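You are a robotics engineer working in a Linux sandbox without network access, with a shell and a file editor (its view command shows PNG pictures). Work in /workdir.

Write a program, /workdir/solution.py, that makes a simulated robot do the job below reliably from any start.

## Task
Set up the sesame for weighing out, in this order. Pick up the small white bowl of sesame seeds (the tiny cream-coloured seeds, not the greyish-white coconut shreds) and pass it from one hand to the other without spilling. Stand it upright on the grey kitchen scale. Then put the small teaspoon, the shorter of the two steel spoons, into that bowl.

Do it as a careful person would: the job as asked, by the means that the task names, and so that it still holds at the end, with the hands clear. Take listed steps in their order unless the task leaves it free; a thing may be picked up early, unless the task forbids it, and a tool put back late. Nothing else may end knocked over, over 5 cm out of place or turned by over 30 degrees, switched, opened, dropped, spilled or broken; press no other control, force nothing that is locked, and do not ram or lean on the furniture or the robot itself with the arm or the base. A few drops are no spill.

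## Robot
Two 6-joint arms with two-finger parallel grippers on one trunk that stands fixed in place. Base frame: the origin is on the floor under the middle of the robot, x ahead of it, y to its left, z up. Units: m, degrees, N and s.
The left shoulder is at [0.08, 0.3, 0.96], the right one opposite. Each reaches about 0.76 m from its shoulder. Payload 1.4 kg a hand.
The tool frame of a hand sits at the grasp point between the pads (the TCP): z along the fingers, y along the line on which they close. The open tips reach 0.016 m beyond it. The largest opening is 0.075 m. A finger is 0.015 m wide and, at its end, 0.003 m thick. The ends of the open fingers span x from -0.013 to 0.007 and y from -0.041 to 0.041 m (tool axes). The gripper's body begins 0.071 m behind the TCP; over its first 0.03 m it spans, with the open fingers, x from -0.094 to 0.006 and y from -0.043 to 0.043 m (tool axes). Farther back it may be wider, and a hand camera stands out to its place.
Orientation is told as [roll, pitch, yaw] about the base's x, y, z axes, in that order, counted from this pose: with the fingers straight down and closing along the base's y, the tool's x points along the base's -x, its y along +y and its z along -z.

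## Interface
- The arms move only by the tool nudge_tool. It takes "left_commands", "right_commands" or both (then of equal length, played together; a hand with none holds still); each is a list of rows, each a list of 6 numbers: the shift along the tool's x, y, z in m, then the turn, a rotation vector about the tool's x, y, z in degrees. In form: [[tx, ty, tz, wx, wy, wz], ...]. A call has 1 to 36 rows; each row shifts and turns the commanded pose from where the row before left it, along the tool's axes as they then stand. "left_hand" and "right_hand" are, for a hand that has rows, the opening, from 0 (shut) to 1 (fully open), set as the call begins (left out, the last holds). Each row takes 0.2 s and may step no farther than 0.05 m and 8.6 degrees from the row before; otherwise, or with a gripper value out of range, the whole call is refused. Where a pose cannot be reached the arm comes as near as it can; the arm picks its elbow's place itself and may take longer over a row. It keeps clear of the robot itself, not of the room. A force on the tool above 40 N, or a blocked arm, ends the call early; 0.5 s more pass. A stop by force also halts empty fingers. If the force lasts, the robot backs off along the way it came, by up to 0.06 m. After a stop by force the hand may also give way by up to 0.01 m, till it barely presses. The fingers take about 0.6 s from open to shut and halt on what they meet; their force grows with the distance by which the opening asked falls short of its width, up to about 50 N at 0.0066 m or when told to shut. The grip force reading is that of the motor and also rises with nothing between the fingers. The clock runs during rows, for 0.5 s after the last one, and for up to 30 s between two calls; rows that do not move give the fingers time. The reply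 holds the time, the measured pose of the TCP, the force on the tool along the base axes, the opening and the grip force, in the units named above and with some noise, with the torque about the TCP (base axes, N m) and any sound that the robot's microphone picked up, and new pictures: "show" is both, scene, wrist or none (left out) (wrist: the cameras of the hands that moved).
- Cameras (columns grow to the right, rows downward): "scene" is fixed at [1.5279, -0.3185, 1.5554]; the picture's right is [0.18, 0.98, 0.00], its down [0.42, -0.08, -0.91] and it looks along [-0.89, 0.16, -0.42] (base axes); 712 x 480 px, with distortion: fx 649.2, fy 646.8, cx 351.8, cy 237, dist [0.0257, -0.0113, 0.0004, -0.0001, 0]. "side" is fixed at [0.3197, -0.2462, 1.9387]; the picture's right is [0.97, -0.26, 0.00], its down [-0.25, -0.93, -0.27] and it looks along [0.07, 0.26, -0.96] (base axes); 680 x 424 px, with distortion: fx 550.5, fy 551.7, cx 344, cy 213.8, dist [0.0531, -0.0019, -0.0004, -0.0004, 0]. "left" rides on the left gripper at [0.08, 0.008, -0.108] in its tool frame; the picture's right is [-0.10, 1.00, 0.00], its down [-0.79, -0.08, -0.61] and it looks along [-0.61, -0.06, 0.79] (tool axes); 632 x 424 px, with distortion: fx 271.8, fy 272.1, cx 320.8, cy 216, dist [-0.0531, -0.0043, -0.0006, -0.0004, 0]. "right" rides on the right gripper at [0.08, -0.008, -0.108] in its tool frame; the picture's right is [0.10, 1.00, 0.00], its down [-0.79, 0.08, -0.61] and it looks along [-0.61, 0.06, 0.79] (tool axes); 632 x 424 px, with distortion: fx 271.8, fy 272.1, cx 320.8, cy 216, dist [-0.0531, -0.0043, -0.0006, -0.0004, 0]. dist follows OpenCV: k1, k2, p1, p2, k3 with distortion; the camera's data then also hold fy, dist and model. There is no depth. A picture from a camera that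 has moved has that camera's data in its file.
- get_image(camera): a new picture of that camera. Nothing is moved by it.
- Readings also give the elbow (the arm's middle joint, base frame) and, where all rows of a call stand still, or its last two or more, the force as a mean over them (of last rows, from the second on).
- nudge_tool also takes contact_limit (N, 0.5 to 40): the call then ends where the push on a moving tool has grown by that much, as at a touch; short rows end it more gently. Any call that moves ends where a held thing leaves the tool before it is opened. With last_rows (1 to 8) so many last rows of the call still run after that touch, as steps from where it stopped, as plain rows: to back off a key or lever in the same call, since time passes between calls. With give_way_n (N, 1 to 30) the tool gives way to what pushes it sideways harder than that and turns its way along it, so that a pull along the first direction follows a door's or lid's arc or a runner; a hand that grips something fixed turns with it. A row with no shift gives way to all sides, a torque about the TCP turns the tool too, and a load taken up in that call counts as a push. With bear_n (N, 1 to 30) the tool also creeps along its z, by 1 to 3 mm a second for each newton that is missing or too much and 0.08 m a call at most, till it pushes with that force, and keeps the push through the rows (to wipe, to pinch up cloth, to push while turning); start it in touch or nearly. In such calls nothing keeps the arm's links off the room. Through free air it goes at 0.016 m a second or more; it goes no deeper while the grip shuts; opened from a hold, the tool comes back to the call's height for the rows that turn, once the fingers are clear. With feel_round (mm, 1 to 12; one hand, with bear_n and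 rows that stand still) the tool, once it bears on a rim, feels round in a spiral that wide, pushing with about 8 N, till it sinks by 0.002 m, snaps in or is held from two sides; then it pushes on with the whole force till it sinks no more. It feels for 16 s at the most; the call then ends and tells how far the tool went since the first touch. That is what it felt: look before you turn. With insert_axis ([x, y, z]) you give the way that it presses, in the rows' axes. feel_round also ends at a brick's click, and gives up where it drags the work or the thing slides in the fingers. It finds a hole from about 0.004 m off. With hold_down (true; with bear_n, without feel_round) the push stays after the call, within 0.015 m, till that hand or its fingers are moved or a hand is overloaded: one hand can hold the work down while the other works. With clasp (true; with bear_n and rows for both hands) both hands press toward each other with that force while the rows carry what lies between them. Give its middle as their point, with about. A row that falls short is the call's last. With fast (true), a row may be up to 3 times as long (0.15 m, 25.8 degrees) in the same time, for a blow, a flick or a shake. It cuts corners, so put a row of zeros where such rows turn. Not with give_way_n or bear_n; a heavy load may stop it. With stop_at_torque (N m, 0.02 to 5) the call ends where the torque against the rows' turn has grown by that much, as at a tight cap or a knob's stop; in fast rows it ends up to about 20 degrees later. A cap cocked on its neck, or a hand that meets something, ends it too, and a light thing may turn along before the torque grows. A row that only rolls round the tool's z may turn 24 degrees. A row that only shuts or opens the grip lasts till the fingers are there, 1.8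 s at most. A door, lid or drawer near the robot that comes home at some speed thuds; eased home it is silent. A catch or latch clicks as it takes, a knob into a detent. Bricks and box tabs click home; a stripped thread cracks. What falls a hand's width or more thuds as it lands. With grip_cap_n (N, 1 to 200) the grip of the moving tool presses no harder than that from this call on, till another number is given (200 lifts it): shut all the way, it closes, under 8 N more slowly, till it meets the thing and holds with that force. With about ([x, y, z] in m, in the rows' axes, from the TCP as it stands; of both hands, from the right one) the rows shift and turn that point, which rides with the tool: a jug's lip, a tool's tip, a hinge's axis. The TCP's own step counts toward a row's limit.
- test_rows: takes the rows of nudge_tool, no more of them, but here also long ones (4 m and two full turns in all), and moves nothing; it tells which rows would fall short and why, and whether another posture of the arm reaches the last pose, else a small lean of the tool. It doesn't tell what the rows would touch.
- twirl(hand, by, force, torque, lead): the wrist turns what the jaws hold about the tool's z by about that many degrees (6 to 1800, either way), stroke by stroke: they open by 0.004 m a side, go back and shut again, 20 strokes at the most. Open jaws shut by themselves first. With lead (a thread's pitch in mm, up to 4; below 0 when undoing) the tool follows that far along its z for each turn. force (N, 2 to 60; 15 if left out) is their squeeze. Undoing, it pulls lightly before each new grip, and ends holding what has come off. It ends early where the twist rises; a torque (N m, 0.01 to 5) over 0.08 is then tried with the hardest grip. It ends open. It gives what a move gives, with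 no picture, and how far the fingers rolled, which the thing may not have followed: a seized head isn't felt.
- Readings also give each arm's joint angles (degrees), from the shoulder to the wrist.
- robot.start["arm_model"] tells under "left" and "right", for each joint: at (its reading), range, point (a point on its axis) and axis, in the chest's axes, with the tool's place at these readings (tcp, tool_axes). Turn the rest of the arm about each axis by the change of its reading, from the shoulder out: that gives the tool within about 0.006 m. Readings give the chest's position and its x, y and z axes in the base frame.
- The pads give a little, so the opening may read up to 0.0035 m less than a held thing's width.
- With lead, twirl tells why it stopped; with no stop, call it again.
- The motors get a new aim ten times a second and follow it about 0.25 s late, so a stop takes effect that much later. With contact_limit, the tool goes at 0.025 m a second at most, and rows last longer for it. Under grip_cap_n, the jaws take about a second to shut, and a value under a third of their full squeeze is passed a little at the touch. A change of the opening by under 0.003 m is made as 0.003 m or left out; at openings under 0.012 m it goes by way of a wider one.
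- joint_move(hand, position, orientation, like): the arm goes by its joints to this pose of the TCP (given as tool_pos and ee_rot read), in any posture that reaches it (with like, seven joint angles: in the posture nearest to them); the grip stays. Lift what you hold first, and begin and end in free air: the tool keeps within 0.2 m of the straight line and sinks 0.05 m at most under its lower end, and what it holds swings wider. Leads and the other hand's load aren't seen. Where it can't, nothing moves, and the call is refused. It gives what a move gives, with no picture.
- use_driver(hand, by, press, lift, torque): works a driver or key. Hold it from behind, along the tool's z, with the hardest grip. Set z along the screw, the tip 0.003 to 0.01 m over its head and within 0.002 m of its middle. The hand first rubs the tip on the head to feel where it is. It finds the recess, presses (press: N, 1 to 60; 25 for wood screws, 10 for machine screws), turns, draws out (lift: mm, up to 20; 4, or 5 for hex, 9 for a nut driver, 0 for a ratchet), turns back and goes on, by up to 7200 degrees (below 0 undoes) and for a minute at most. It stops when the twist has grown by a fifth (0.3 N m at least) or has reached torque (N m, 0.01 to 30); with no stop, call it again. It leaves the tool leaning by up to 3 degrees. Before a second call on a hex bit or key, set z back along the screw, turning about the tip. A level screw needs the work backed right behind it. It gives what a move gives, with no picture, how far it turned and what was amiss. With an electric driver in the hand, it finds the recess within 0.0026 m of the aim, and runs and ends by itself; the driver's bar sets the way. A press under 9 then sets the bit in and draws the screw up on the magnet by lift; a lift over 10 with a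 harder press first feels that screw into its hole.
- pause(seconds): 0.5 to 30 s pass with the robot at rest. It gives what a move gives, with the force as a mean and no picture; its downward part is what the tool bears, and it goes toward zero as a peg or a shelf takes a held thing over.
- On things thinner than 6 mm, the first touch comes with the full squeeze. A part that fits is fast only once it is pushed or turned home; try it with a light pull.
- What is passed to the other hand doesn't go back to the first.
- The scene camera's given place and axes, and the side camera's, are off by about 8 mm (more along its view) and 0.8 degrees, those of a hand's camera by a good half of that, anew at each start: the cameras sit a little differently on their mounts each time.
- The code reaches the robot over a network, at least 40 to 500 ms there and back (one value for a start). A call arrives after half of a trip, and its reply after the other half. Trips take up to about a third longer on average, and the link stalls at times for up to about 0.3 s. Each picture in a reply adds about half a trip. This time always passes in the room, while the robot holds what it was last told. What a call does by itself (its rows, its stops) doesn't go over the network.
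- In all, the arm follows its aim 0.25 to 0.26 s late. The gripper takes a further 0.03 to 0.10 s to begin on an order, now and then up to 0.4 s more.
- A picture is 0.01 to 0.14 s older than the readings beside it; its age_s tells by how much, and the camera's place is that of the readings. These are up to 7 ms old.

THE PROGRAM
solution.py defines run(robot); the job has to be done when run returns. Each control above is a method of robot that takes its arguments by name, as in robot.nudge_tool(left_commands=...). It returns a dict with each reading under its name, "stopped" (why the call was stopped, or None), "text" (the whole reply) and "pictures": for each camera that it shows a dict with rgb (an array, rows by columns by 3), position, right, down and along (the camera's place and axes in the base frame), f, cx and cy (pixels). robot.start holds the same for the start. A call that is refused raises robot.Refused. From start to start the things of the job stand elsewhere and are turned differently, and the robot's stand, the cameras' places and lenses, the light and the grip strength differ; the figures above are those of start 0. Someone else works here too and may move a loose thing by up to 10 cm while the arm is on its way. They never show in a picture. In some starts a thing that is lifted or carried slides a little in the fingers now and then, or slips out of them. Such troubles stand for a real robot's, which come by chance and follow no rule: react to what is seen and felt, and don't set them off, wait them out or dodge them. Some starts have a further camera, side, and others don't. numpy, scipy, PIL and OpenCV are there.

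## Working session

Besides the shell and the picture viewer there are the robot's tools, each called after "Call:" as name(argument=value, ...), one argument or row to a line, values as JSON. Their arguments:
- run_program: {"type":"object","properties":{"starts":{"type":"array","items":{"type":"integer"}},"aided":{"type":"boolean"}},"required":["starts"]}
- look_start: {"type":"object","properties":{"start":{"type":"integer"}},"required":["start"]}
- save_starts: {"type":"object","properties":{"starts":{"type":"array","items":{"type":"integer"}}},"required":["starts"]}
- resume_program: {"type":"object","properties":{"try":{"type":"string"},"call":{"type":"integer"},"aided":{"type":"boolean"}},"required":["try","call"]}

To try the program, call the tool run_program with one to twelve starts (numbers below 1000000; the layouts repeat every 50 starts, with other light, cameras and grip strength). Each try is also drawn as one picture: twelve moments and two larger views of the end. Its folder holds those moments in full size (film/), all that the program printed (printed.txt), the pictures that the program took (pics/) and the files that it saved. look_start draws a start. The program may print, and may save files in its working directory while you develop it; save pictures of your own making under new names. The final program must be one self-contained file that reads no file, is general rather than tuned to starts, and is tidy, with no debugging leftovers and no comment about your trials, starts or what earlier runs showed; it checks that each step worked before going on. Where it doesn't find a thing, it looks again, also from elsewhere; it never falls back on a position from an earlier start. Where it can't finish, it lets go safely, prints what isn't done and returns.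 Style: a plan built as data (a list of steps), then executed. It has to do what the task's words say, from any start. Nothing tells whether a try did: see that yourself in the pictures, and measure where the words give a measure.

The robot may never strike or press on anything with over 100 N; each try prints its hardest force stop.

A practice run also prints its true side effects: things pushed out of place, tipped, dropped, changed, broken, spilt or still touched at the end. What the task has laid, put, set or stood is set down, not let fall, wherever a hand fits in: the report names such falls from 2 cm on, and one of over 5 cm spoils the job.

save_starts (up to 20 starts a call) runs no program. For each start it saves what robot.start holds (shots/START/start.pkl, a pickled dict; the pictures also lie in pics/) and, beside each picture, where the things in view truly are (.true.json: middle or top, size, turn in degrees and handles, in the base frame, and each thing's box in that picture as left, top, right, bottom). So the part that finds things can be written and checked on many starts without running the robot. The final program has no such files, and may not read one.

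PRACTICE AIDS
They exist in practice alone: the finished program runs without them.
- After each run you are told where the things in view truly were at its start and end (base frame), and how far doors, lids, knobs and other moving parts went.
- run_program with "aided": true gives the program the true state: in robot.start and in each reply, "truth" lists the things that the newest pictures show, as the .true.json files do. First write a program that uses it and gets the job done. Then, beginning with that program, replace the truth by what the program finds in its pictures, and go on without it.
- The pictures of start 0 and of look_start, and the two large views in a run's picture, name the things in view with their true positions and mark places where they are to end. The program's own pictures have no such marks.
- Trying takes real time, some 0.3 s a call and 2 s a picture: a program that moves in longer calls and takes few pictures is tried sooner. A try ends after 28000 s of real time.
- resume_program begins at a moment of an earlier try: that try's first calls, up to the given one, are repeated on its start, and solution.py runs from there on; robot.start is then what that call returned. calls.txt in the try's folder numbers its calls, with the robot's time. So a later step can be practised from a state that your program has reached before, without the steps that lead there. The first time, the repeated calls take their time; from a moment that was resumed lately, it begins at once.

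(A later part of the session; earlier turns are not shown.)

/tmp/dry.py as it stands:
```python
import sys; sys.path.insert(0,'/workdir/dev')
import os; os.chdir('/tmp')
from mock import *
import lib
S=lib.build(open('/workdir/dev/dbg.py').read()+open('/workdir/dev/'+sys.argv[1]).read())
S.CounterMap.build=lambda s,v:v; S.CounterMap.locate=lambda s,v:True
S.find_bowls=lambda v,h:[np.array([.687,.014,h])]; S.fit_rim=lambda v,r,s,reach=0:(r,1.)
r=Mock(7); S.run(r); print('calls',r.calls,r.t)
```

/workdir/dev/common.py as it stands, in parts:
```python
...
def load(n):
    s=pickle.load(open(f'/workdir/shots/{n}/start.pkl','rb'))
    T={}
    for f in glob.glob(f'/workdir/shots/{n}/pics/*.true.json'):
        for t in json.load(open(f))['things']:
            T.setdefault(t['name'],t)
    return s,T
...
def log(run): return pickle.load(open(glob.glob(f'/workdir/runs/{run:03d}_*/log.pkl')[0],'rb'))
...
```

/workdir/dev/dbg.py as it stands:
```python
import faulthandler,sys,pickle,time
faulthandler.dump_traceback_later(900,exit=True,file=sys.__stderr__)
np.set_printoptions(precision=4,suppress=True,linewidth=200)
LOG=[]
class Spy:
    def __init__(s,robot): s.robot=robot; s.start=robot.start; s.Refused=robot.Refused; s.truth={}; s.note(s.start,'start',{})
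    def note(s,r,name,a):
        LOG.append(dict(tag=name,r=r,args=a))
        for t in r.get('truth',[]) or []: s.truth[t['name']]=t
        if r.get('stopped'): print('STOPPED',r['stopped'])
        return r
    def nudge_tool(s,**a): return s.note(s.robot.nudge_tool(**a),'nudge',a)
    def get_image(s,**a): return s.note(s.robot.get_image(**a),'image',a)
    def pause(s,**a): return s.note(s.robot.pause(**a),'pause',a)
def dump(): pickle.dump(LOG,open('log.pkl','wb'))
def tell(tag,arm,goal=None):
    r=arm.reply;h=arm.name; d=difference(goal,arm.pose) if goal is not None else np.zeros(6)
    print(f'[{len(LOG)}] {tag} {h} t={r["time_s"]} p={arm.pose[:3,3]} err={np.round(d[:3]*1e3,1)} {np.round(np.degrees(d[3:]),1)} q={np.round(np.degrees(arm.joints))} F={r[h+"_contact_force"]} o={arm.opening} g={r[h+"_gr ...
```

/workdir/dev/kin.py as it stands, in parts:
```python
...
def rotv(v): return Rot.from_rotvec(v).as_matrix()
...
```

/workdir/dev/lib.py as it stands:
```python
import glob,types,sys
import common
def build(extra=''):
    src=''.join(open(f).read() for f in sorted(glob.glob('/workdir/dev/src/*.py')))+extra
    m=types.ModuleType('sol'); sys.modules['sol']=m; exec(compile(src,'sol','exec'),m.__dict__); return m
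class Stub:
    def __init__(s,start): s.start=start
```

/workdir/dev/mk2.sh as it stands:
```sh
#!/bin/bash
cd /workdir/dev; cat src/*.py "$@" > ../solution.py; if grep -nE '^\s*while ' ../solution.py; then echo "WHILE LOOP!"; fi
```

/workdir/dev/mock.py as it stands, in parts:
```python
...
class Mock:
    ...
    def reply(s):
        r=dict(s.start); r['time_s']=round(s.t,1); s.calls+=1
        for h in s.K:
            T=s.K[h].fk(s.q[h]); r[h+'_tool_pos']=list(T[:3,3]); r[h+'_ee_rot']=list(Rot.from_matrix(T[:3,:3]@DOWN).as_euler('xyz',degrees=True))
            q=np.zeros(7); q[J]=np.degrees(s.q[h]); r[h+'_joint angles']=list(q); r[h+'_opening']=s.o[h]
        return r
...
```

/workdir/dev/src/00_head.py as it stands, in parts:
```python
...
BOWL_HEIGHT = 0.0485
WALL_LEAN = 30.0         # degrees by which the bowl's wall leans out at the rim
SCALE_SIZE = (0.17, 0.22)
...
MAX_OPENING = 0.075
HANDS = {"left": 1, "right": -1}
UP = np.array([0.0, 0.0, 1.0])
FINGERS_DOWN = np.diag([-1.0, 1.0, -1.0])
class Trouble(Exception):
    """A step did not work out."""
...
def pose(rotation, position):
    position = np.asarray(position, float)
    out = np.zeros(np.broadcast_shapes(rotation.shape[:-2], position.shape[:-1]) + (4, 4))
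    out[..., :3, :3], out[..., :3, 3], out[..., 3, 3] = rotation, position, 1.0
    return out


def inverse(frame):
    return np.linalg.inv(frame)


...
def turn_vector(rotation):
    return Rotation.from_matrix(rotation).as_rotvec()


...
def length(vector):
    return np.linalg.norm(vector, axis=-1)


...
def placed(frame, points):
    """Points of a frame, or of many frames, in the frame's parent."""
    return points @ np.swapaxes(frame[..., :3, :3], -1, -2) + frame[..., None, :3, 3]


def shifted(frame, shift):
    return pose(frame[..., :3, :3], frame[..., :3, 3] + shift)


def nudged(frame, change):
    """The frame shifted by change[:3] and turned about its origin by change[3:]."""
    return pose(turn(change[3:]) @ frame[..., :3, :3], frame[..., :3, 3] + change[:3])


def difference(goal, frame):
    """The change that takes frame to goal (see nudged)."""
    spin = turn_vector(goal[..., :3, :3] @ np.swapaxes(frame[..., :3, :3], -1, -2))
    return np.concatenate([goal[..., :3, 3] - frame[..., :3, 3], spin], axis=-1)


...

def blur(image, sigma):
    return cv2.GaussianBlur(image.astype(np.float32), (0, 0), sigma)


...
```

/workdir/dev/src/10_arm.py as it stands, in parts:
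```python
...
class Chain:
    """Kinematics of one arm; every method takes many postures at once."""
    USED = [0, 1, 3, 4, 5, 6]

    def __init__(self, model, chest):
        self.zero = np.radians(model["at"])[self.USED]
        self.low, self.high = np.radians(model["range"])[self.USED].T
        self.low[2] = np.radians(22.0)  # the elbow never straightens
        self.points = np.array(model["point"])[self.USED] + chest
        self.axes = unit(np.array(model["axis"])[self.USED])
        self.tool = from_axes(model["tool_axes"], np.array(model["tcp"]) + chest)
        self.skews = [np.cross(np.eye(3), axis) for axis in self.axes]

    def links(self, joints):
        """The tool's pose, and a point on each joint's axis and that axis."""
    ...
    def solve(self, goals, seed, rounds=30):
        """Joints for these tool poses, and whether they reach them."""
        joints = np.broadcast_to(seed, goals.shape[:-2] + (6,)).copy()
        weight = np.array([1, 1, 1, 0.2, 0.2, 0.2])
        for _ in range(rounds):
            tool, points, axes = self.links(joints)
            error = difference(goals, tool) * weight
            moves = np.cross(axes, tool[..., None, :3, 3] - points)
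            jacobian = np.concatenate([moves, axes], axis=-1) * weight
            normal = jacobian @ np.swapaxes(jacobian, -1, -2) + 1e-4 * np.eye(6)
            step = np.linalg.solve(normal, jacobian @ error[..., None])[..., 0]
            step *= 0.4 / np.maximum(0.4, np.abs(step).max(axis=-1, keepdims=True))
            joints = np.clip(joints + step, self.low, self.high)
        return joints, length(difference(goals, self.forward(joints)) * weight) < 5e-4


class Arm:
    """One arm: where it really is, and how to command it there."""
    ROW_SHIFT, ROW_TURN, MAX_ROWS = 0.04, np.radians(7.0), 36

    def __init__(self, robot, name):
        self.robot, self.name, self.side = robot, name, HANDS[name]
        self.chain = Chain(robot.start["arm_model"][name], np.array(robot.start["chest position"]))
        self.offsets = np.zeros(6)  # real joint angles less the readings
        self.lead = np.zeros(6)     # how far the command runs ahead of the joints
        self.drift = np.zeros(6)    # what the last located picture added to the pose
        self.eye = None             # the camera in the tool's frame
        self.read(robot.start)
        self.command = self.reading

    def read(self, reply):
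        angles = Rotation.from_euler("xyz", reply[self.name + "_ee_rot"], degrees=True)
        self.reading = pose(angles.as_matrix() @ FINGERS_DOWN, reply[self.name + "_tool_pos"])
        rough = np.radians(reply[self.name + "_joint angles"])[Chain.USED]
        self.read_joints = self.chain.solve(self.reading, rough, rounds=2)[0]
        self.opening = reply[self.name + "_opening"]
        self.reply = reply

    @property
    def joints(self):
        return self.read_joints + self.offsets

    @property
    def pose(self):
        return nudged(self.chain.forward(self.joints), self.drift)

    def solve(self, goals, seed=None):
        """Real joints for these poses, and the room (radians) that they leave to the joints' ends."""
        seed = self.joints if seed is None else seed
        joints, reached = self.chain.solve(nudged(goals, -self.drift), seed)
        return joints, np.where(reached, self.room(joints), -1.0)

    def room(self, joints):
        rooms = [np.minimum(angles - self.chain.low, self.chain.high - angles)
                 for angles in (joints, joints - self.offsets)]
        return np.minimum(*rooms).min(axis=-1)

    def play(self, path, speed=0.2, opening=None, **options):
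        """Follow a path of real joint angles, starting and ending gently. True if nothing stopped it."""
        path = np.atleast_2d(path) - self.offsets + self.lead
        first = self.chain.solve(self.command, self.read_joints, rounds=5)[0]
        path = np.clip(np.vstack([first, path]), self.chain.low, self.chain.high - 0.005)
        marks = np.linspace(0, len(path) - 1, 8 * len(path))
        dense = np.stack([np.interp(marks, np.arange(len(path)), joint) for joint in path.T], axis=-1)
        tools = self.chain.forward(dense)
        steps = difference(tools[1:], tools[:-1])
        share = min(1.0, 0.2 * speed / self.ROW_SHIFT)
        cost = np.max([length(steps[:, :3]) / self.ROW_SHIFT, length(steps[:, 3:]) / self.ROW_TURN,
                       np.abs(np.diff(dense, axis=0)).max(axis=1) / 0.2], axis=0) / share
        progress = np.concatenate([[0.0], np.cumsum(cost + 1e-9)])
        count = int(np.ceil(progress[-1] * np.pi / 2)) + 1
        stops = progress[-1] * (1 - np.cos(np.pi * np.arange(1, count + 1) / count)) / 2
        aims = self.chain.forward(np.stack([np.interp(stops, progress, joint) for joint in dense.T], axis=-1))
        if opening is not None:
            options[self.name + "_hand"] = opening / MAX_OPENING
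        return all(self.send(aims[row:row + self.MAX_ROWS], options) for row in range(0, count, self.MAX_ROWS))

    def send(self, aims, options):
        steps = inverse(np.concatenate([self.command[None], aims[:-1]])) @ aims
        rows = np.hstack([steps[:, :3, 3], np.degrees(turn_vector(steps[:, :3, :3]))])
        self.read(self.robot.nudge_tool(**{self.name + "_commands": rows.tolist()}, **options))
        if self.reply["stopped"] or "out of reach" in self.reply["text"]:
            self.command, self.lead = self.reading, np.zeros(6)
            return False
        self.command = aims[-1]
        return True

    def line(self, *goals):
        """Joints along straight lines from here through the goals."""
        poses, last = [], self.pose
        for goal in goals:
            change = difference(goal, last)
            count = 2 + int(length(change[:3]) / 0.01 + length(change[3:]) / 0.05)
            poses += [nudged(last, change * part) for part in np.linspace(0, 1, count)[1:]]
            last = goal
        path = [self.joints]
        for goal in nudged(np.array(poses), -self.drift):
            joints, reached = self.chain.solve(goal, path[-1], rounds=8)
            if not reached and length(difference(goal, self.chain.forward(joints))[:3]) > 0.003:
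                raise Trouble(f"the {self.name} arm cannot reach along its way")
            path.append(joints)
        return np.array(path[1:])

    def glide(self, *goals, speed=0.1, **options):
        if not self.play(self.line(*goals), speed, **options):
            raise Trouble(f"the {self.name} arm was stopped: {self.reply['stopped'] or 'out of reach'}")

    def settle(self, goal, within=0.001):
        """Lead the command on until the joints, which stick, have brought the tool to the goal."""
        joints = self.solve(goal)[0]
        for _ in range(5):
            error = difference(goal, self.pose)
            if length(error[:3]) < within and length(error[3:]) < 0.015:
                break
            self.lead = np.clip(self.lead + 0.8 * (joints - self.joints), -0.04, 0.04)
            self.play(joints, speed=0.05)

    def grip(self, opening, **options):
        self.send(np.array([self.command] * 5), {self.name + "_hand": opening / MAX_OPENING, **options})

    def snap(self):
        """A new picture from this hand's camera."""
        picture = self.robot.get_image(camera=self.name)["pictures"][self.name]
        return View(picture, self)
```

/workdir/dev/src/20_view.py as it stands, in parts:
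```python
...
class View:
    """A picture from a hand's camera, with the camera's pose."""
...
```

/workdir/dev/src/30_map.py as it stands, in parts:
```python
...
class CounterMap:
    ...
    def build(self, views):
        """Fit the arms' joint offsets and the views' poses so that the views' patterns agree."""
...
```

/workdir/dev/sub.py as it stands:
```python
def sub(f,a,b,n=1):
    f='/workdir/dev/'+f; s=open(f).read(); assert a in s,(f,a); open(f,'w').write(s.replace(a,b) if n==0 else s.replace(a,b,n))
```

```bash
cd /workdir/dev && cat > /tmp/a.py <<'E'
import sys; sys.path.insert(0,'/workdir/dev')
from common import *; import lib
np.set_printoptions(precision=2,suppress=True,linewidth=190)
S=lib.build(); L=log(6); rb=lib.Stub(L[0]['r']); a=S.Arm(rb,'left')
for i,e in enumerate(L):
    if e['tag'] not in('nudge','pause'): continue
    rows=e['args'].get('left_commands') or []
    for x in rows: a.command=a.command@pose(rotv(np.radians(x[3:])),x[:3])
    a.read(e['r']); qc=a.chain.solve(a.command,a.read_joints)[0]
    if i>14 and i<68: print(i+1,e['tag'],len(rows),e['r']['time_s'],'cmd',np.degrees(qc),'read',np.degrees(a.read_joints),'lag',np.degrees(qc-a.read_joints))
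E
timeout 100 python3 /tmp/a.py
```

```text
17 nudge 14 39.6 cmd [-15.   0.  75.  76.  90.  -0.] read [-14.97   0.73  74.31  75.96  89.56   0.12] lag [-0.03 -0.73  0.69  0.04  0.44 -0.12]
18 nudge 0 41.9 cmd [-15.   0.  75.  76.  90.  -0.] read [-14.98   0.71  74.36  75.93  89.6    0.19] lag [-0.02 -0.71  0.64  0.07  0.4  -0.19]
20 nudge 0 45.0 cmd [-15.   0.  75.  76.  90.  -0.] read [-14.99   0.68  74.38  75.93  89.6    0.19] lag [-0.01 -0.68  0.62  0.07  0.4  -0.19]
22 nudge 0 48.9 cmd [-15.   0.  75.  76.  90.  -0.] read [-14.99   0.66  74.41  75.93  89.59   0.19] lag [-0.01 -0.66  0.59  0.07  0.41 -0.19]
24 nudge 0 54.8 cmd [-15.   0.  75.  76.  90.  -0.] read [-15.02   0.72  74.34  76.04  89.58   0.16] lag [ 0.02 -0.72  0.66 -0.04  0.42 -0.16]
26 nudge 0 63.7 cmd [-15.   0.  75.  76.  90.  -0.] read [-15.01   0.62  74.44  76.04  89.69   0.17] lag [ 0.01 -0.62  0.56 -0.04  0.31 -0.17]
27 nudge 0 65.0 cmd [-15.   0.  75.  76.  90.  -0.] read [-15.01   0.62  74.44  76.04  89.69   0.17] lag [ 0.01 -0.62  0.56 -0.04  0.31 -0.17]
29 nudge 0 69.6 cmd [-15.   0.  75.  76.  90.  -0.] read [-15.01   0.59  74.5   76.02  89.68   0.17] lag [ 0.01 -0.59  0.5  -0.02  0.32 -0.17]
31 nudge 25 87.0 cmd [ 28.39  43.06  42.07  49.83  71.62 -60.06] read [ 28.2   42.52  42.33  49.61  71.92 -59.56] lag [ 0.18  0.54 -0.26  0.22 -0.29 -0.5 ]
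33 pause 0 90.1 cmd [ 28.39  43.06  42.07  49.83  71.62 -60.06] read [ 28.24  42.65  42.14  49.79  71.96 -59.63] lag [ 0.14  0.4  -0.07  0.04 -0.34 -0.43]
35 pause 0 93.1 cmd [ 28.39  43.06  42.07  49.83  71.62 -60.06] read [ 28.24  42.66  42.17  49.75  71.96 -59.63] lag [ 0.15  0.39 -0.1   0.08 -0.33 -0.42]
36 nudge 8 95.7 cmd [ 26.18  50.98  43.61  40.58  69.87 -61.72] read [ 26.4   50.46  43.41  41.39  70.55 -61.21] lag [-0.22  0.51  0.19 -0.81 -0.69 -0.51]
37 nudge 2 97.1 cmd [ 26.    51.39  43.76  39.93  69.32 -62.13] read [ 26.2   50.7   43.59  40.28  69.69 -61.72] lag [-0.2   0.7   0.17 -0.35 -0.37 -0.41]
38 nudge 2 98.4 cmd [ 25.99  51.62  43.77  40.17  69.46 -62.14] read [ 26.11  50.87  44.1   40.01  69.61 -61.73] lag [-0.13  0.75 -0.32  0.17 -0.14 -0.41]
40 nudge 10 102.3 cmd [ 24.61  57.39  41.16  37.3   68.65 -62.93] read [ 24.81  56.33  42.43  36.99  69.09 -62.65] lag [-0.21  1.05 -1.27  0.32 -0.44 -0.29]
41 nudge 2 103.7 cmd [ 24.6   57.72  40.01  37.88  68.62 -62.83] read [ 24.72  57.09  40.13  37.8   69.02 -62.71] lag [-0.13  0.62 -0.11  0.09 -0.4  -0.12]
42 nudge 2 105.1 cmd [ 24.66  57.44  40.71  37.81  68.65 -62.68] read [ 24.83  56.96  40.31  37.75  69.02 -62.71] lag [-0.17  0.48  0.4   0.07 -0.37  0.04]
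43 nudge 2 106.4 cmd [ 24.64  57.27  41.26  37.78  68.68 -62.52] read [ 24.66  57.02  40.94  37.81  68.7  -62.77] lag [-0.02  0.25  0.31 -0.02 -0.02  0.25]
44 nudge 2 107.8 cmd [ 24.75  57.05  41.3   37.7   68.96 -62.32] read [ 24.7   56.99  41.27  37.63  68.78 -62.65] lag [0.05 0.06 0.03 0.07 0.18 0.33]
45 nudge 2 109.2 cmd [ 24.83  56.86  41.08  37.77  69.19 -62.22] read [ 24.78  57.04  40.96  37.89  68.98 -62.59] lag [ 0.05 -0.19  0.12 -0.12  0.21  0.37]
49 nudge 5 113.6 cmd [ 24.83  56.86  41.08  37.77  69.19 -62.22] read [ 24.85  56.92  41.23  38.16  69.25 -62.16] lag [-0.02 -0.07 -0.15 -0.39 -0.07 -0.06]
51 nudge 10 117.4 cmd [ 24.93  59.74  28.68  46.94  69.03 -62.07] read [ 24.8   60.65  29.07  49.78  69.11 -61.57] lag [ 0.13 -0.91 -0.39 -2.84 -0.08 -0.49]
54 pause 0 123.9 cmd [ 24.93  59.74  28.68  46.94  69.03 -62.07] read [ 24.81  60.77  28.81  49.92  69.11 -61.57] lag [ 0.13 -1.03 -0.13 -2.97 -0.08 -0.5 ]
56 nudge 29 131.4 cmd [ 32.52  24.25  88.92  20.74  74.59 -56.8 ] read [ 31.87  26.07  88.26  22.81  75.75 -56.37] lag [ 0.64 -1.81  0.65 -2.07 -1.16 -0.43]
59 nudge 0 135.7 cmd [ 32.52  24.25  88.92  20.74  74.59 -56.8 ] read [ 31.89  26.03  88.32  22.79  75.76 -56.36] lag [ 0.63 -1.77  0.6  -2.05 -1.17 -0.44]
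61 nudge 0 140.1 cmd [ 32.52  24.25  88.92  20.74  74.59 -56.8 ] read [ 31.9   25.96  88.42  22.75  75.76 -56.35] lag [ 0.62 -1.71  0.5  -2.01 -1.18 -0.45]
63 nudge 0 149.2 cmd [ 32.52  24.25  88.92  20.74  74.59 -56.8 ] read [ 31.91  25.9   88.48  22.76  75.71 -56.41] lag [ 0.6  -1.64  0.43 -2.03 -1.12 -0.39]
64 nudge 0 150.5 cmd [ 32.52  24.25  88.92  20.74  74.59 -56.8 ] read [ 31.91  25.9   88.48  22.76  75.71 -56.41] lag [ 0.6  -1.64  0.43 -2.03 -1.12 -0.39]
66 nudge 0 157.4 cmd [ 32.52  24.25  88.92  20.74  74.59 -56.8 ] read [ 31.92  25.82  88.53  22.79  75.71 -56.41] lag [ 0.59 -1.56  0.38 -2.06 -1.13 -0.4 ]
67 nudge 31 164.6 cmd [ 25.15  60.37  27.3   47.98  69.08 -62.15] read [ 25.35  62.04  25.98  51.57  69.24 -61.17] lag [-0.2  -1.66  1.32 -3.59 -0.16 -0.98]
68 nudge 12 168.0 cmd [ 25.15  57.86  35.63  42.16  69.08 -62.15] read [ 25.32  58.7   35.95  43.86  69.19 -61.07] lag [-0.17 -0.83 -0.32 -1.7  -0.11 -1.08]
```

```bash
cd /workdir/dev && cat > /tmp/p.py <<'E'
import sys; sys.path.insert(0,'/workdir/dev')
s=open('/workdir/dev/src/10_arm.py').read()
i=s.index('class Arm:')
new='''class Arm:
    """One arm: where it really is, and how to command it there."""
    ROW_SHIFT, ROW_TURN, MAX_ROWS = 0.04, np.radians(7.0), 36
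    STIFFNESS = np.array([80.0, 80.0, 80.0, 10.0, 10.0, 10.0])   # N m per radian
    STICKING = np.radians([0.12, 0.5, 0.35, 0.15, 0.3, 0.35])    # lag that friction leaves

    def __init__(self, robot, name):
        self.robot, self.name, self.side = robot, name, HANDS[name]
        self.chain = Chain(robot.start["arm_model"][name], np.array(robot.start["chest position"]))
        self.offsets = np.zeros(6)  # real joint angles less the readings
        self.drift = np.zeros(6)    # what the last located picture added to the pose
        self.slack = np.zeros(6)    # lead of the command against friction
        self.trim = np.zeros(6)     # further lead, learnt while settling
        self.load = None            # the middle of a held bowl in the tool's frame
        self.eye = None             # the camera in the tool's frame
        self.read(robot.start)
        self.command = self.reading

    def read(self, reply):
        angles = Rotation.from_euler("xyz", reply[self.name + "_ee_rot"], degrees=True)
        self.reading = pose(angles.as_matrix() @ FINGERS_DOWN, reply[self.name + "_tool_pos"])
        rough = np.radians(reply[self.name + "_joint angles"])[Chain.USED]
        self.read_joints = self.chain.solve(self.reading, rough, rounds=2)[0]
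        self.opening = reply[self.name + "_opening"]
        self.reply = reply

    @property
    def joints(self):
        return self.read_joints + self.offsets

    @property
    def pose(self):
        return self.forward(self.joints)

    def forward(self, joints):
        return nudged(self.chain.forward(joints), self.drift)

    def solve(self, goals, seed=None):
        """Real joints for these poses, and the room (radians) that they leave to the joints' ends."""
        seed = self.joints if seed is None else seed
        joints, reached = self.chain.solve(nudged(goals, -self.drift), seed)
        return joints, np.where(reached, self.room(joints), -1.0)

    def room(self, joints):
        rooms = [np.minimum(angles - self.chain.low, self.chain.high - angles)
                 for angles in (joints, joints - self.offsets)]
        return np.minimum(*rooms).min(axis=-1)

    def sag(self, joints):
        """How far the joints give under the load."""
        if self.load is None:
            return 0.0
        tools, points, axes = self.chain.links(joints)
        torques = np.cross(placed(tools, self.load[None]) - points, -BOWL_WEIGHT * UP)
        return (torques * axes).sum(axis=-1) / self.STIFFNESS

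    def commands(self, path):
        """The joint commands under which the soft, sticking joints follow a path."""
        steps = np.diff(np.vstack([self.joints, path]), axis=0)
        leads = []
        for step in steps:
            self.slack = np.clip(self.slack + 3 * step, -self.STICKING, self.STICKING)
            self.trim = self.trim * np.exp(-2 * np.abs(step).max())
            leads.append(self.slack + self.trim)
        return np.clip(path - self.offsets - self.sag(path) + leads, self.chain.low, self.chain.high - 0.005)

    def play(self, path, speed=0.2, opening=None):
        """Follow a path of real joint angles, starting and ending gently."""
        first = self.chain.solve(self.command, self.read_joints, rounds=5)[0]
        path = np.vstack([first, self.commands(np.atleast_2d(path))])
        dense = resampled(path, np.arange(len(path)), np.linspace(0, len(path) - 1, 8 * len(path)))
        tools = self.chain.forward(dense)
        steps = difference(tools[1:], tools[:-1])
        share = min(1.0, 0.2 * speed / self.ROW_SHIFT)
        cost = np.max([length(steps[:, :3]) / self.ROW_SHIFT, length(steps[:, 3:]) / self.ROW_TURN,
                       np.abs(np.diff(dense, axis=0)).max(axis=1) / 0.2], axis=0) / share
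        progress = np.concatenate([[0.0], np.cumsum(cost + 1e-9)])
        count = int(np.ceil(progress[-1] * np.pi / 2)) + 1
        stops = progress[-1] * (1 - np.cos(np.pi * np.minimum(np.arange(1, count + 2) / count, 1))) / 2
        aims = self.chain.forward(resampled(dense, progress, stops))
        for row in range(0, len(aims), self.MAX_ROWS):
            self.send(aims[row:row + self.MAX_ROWS], opening)

    def send(self, aims, opening=None):
        steps = inverse(np.concatenate([self.command[None], aims[:-1]])) @ aims
        rows = np.hstack([steps[:, :3, 3], np.degrees(turn_vector(steps[:, :3, :3]))])
        call = {self.name + "_commands": rows.tolist()}
        if opening is not None:
            call[self.name + "_hand"] = opening / MAX_OPENING
        self.read(self.robot.nudge_tool(**call))
        if self.reply["stopped"] or "out of reach" in self.reply["text"]:
            self.command, self.slack, self.trim = self.reading, np.zeros(6), np.zeros(6)
            raise Trouble(f"the {self.name} arm was stopped: {self.reply['stopped'] or 'out of reach'}")
        self.command = aims[-1]

    def line(self, *goals, start=None):
        """Joints along straight lines through the goals; None where these are out of reach."""
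        path = [self.joints if start is None else start]
        poses, last = [], self.forward(path[0])
        for goal in goals:
            change = difference(goal, last)
            count = 2 + int(length(change[:3]) / 0.01 + length(change[3:]) / 0.05)
            poses += [nudged(last, change * part) for part in np.linspace(0, 1, count)[1:]]
            last = goal
        for goal in nudged(np.array(poses), -self.drift):
            joints, reached = self.chain.solve(goal, path[-1], rounds=6)
            if not reached and length(difference(goal, self.chain.forward(joints)) * Chain.WEIGHT) > 0.004:
                return None
            path.append(joints)
        return np.array(path[1:])

    def glide(self, *goals, speed=0.1, opening=None):
        path = self.line(*goals)
        if path is None:
            raise Trouble(f"the {self.name} arm cannot reach along its way")
        self.play(path, speed, opening)

    def settle(self, goal, within=0.0015):
        """Lead the command on until the joints, which stick, have brought the tool to the goal."""
        joints = self.solve(goal)[0]
        for _ in range(4):
            error = difference(goal, self.pose)
            if length(error[:3]) < within and length(error[3:]) < 0.015:
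                break
            missing = joints - self.joints
            self.trim = np.clip(self.trim + 0.7 * missing * (missing * self.slack > 0), -0.04, 0.04)
            self.play(joints, speed=0.05)

    def grip(self, opening):
        self.send(np.array([self.command] * 5), opening)

    def snap(self):
        """A new picture from this hand's camera, taken at rest."""
        self.read(self.robot.pause(seconds=0.5))
        return View(self.robot.get_image(camera=self.name)["pictures"][self.name], self)


'''
s=s[:i]+new
s=s.replace('''    USED = [0, 1, 3, 4, 5, 6]
''','''    USED = [0, 1, 3, 4, 5, 6]
    WEIGHT = np.array([1, 1, 1, 0.2, 0.2, 0.2])
''').replace('''        weight = np.array([1, 1, 1, 0.2, 0.2, 0.2])
''','').replace('* weight','* self.WEIGHT')
open('/workdir/dev/src/10_arm.py','w').write(s)
from sub import sub
sub('src/00_head.py','WALL_LEAN = 30.0 ','BOWL_WEIGHT = 2.1        # N, with its filling\nWALL_LEAN = 25.0 ')
sub('src/00_head.py','def blur(','''def resampled(rows, marks, at):
    """The rows, which lie at the marks, interpolated at other places."""
    return np.stack([np.interp(at, marks, column) for column in rows.T], axis=-1)


def blur(''')
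E
python3 /tmp/p.py
cat > e3.py <<'E'
PARK=np.radians([-15,0,75,76,90,0])
SURVEY=np.radians([[0,5,68,76,88,0],[25,5,72,74,100,45],[42,15,62,72,95,20],[30,32,50,72,85,-75],[18,30,55,72,80,75]])
def run(robot):
    robot=Spy(robot)
    try: main(robot)
    finally: dump()
def main(robot):
    arms={h:Arm(robot,h) for h in HANDS}
    for a in arms.values():
        a.glide(shifted(a.pose,UP*max(0,1.015-a.pose[2,3])),speed=.2); a.play(PARK)
    for a in arms.values():
        for q in SURVEY:
            a.play(q); e=np.degrees(q-a.joints); a.snap(); print(a.name,np.round(e,2),np.round(np.degrees(q-a.joints),2))
        for i in range(2):
            g=shifted(a.pose,[-.02,.01,-.01]); a.glide(g,speed=.05); tell('g',a,g); a.settle(g,.001); tell('s',a,g)
        a.play(PARK)
E
./mk2.sh dbg.py e3.py && timeout 100 python3 /tmp/dry.py e3.py | tail -5
```

```text
[49] g right t=69.0 p=[ 0.4642 -0.0779  1.0478] err=[ 0.9  0.1 -1.8] [0.  0.3 0.3] q=[20. 24. 66. 66. 81. 78.] F=[0.2, -0.2, 0.3] o=0.075 g=0.1
[53] s right t=73.4 p=[ 0.4642 -0.0779  1.0478] err=[ 0.9  0.1 -1.8] [0.  0.3 0.3] q=[20. 24. 66. 66. 81. 78.] F=[0.2, -0.2, 0.3] o=0.075 g=0.1
[54] g right t=75.3 p=[ 0.4433 -0.0681  1.0395] err=[ 0.9  0.2 -1.7] [0.  0.3 0.3] q=[23. 19. 75. 62. 82. 80.] F=[0.2, -0.2, 0.3] o=0.075 g=0.1
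[58] s right t=79.7 p=[ 0.4433 -0.0681  1.0395] err=[ 0.9  0.2 -1.7] [0.  0.3 0.3] q=[23. 19. 75. 62. 82. 80.] F=[0.2, -0.2, 0.3] o=0.075 g=0.1
calls 58 83.39999999999996
```

```bash
cd /workdir/dev && python3 -c "
from sub import sub
sub('src/10_arm.py','self.slack + 3 * step','self.slack + 1.7 * step')" && ./mk2.sh dbg.py e3.py && timeout 100 python3 /tmp/dry.py e3.py | tail -3
```

```text
[50] g right t=70.9 p=[ 0.4435 -0.0681  1.0385] err=[ 0.9  0.2 -1.7] [0.  0.3 0.3] q=[23. 19. 75. 62. 82. 80.] F=[0.2, -0.2, 0.3] o=0.075 g=0.1
[52] s right t=73.1 p=[ 0.444  -0.068   1.0376] err=[ 0.4  0.1 -0.8] [0.  0.1 0.1] q=[23. 19. 75. 62. 82. 80.] F=[0.2, -0.2, 0.3] o=0.075 g=0.1
calls 52 76.8
```

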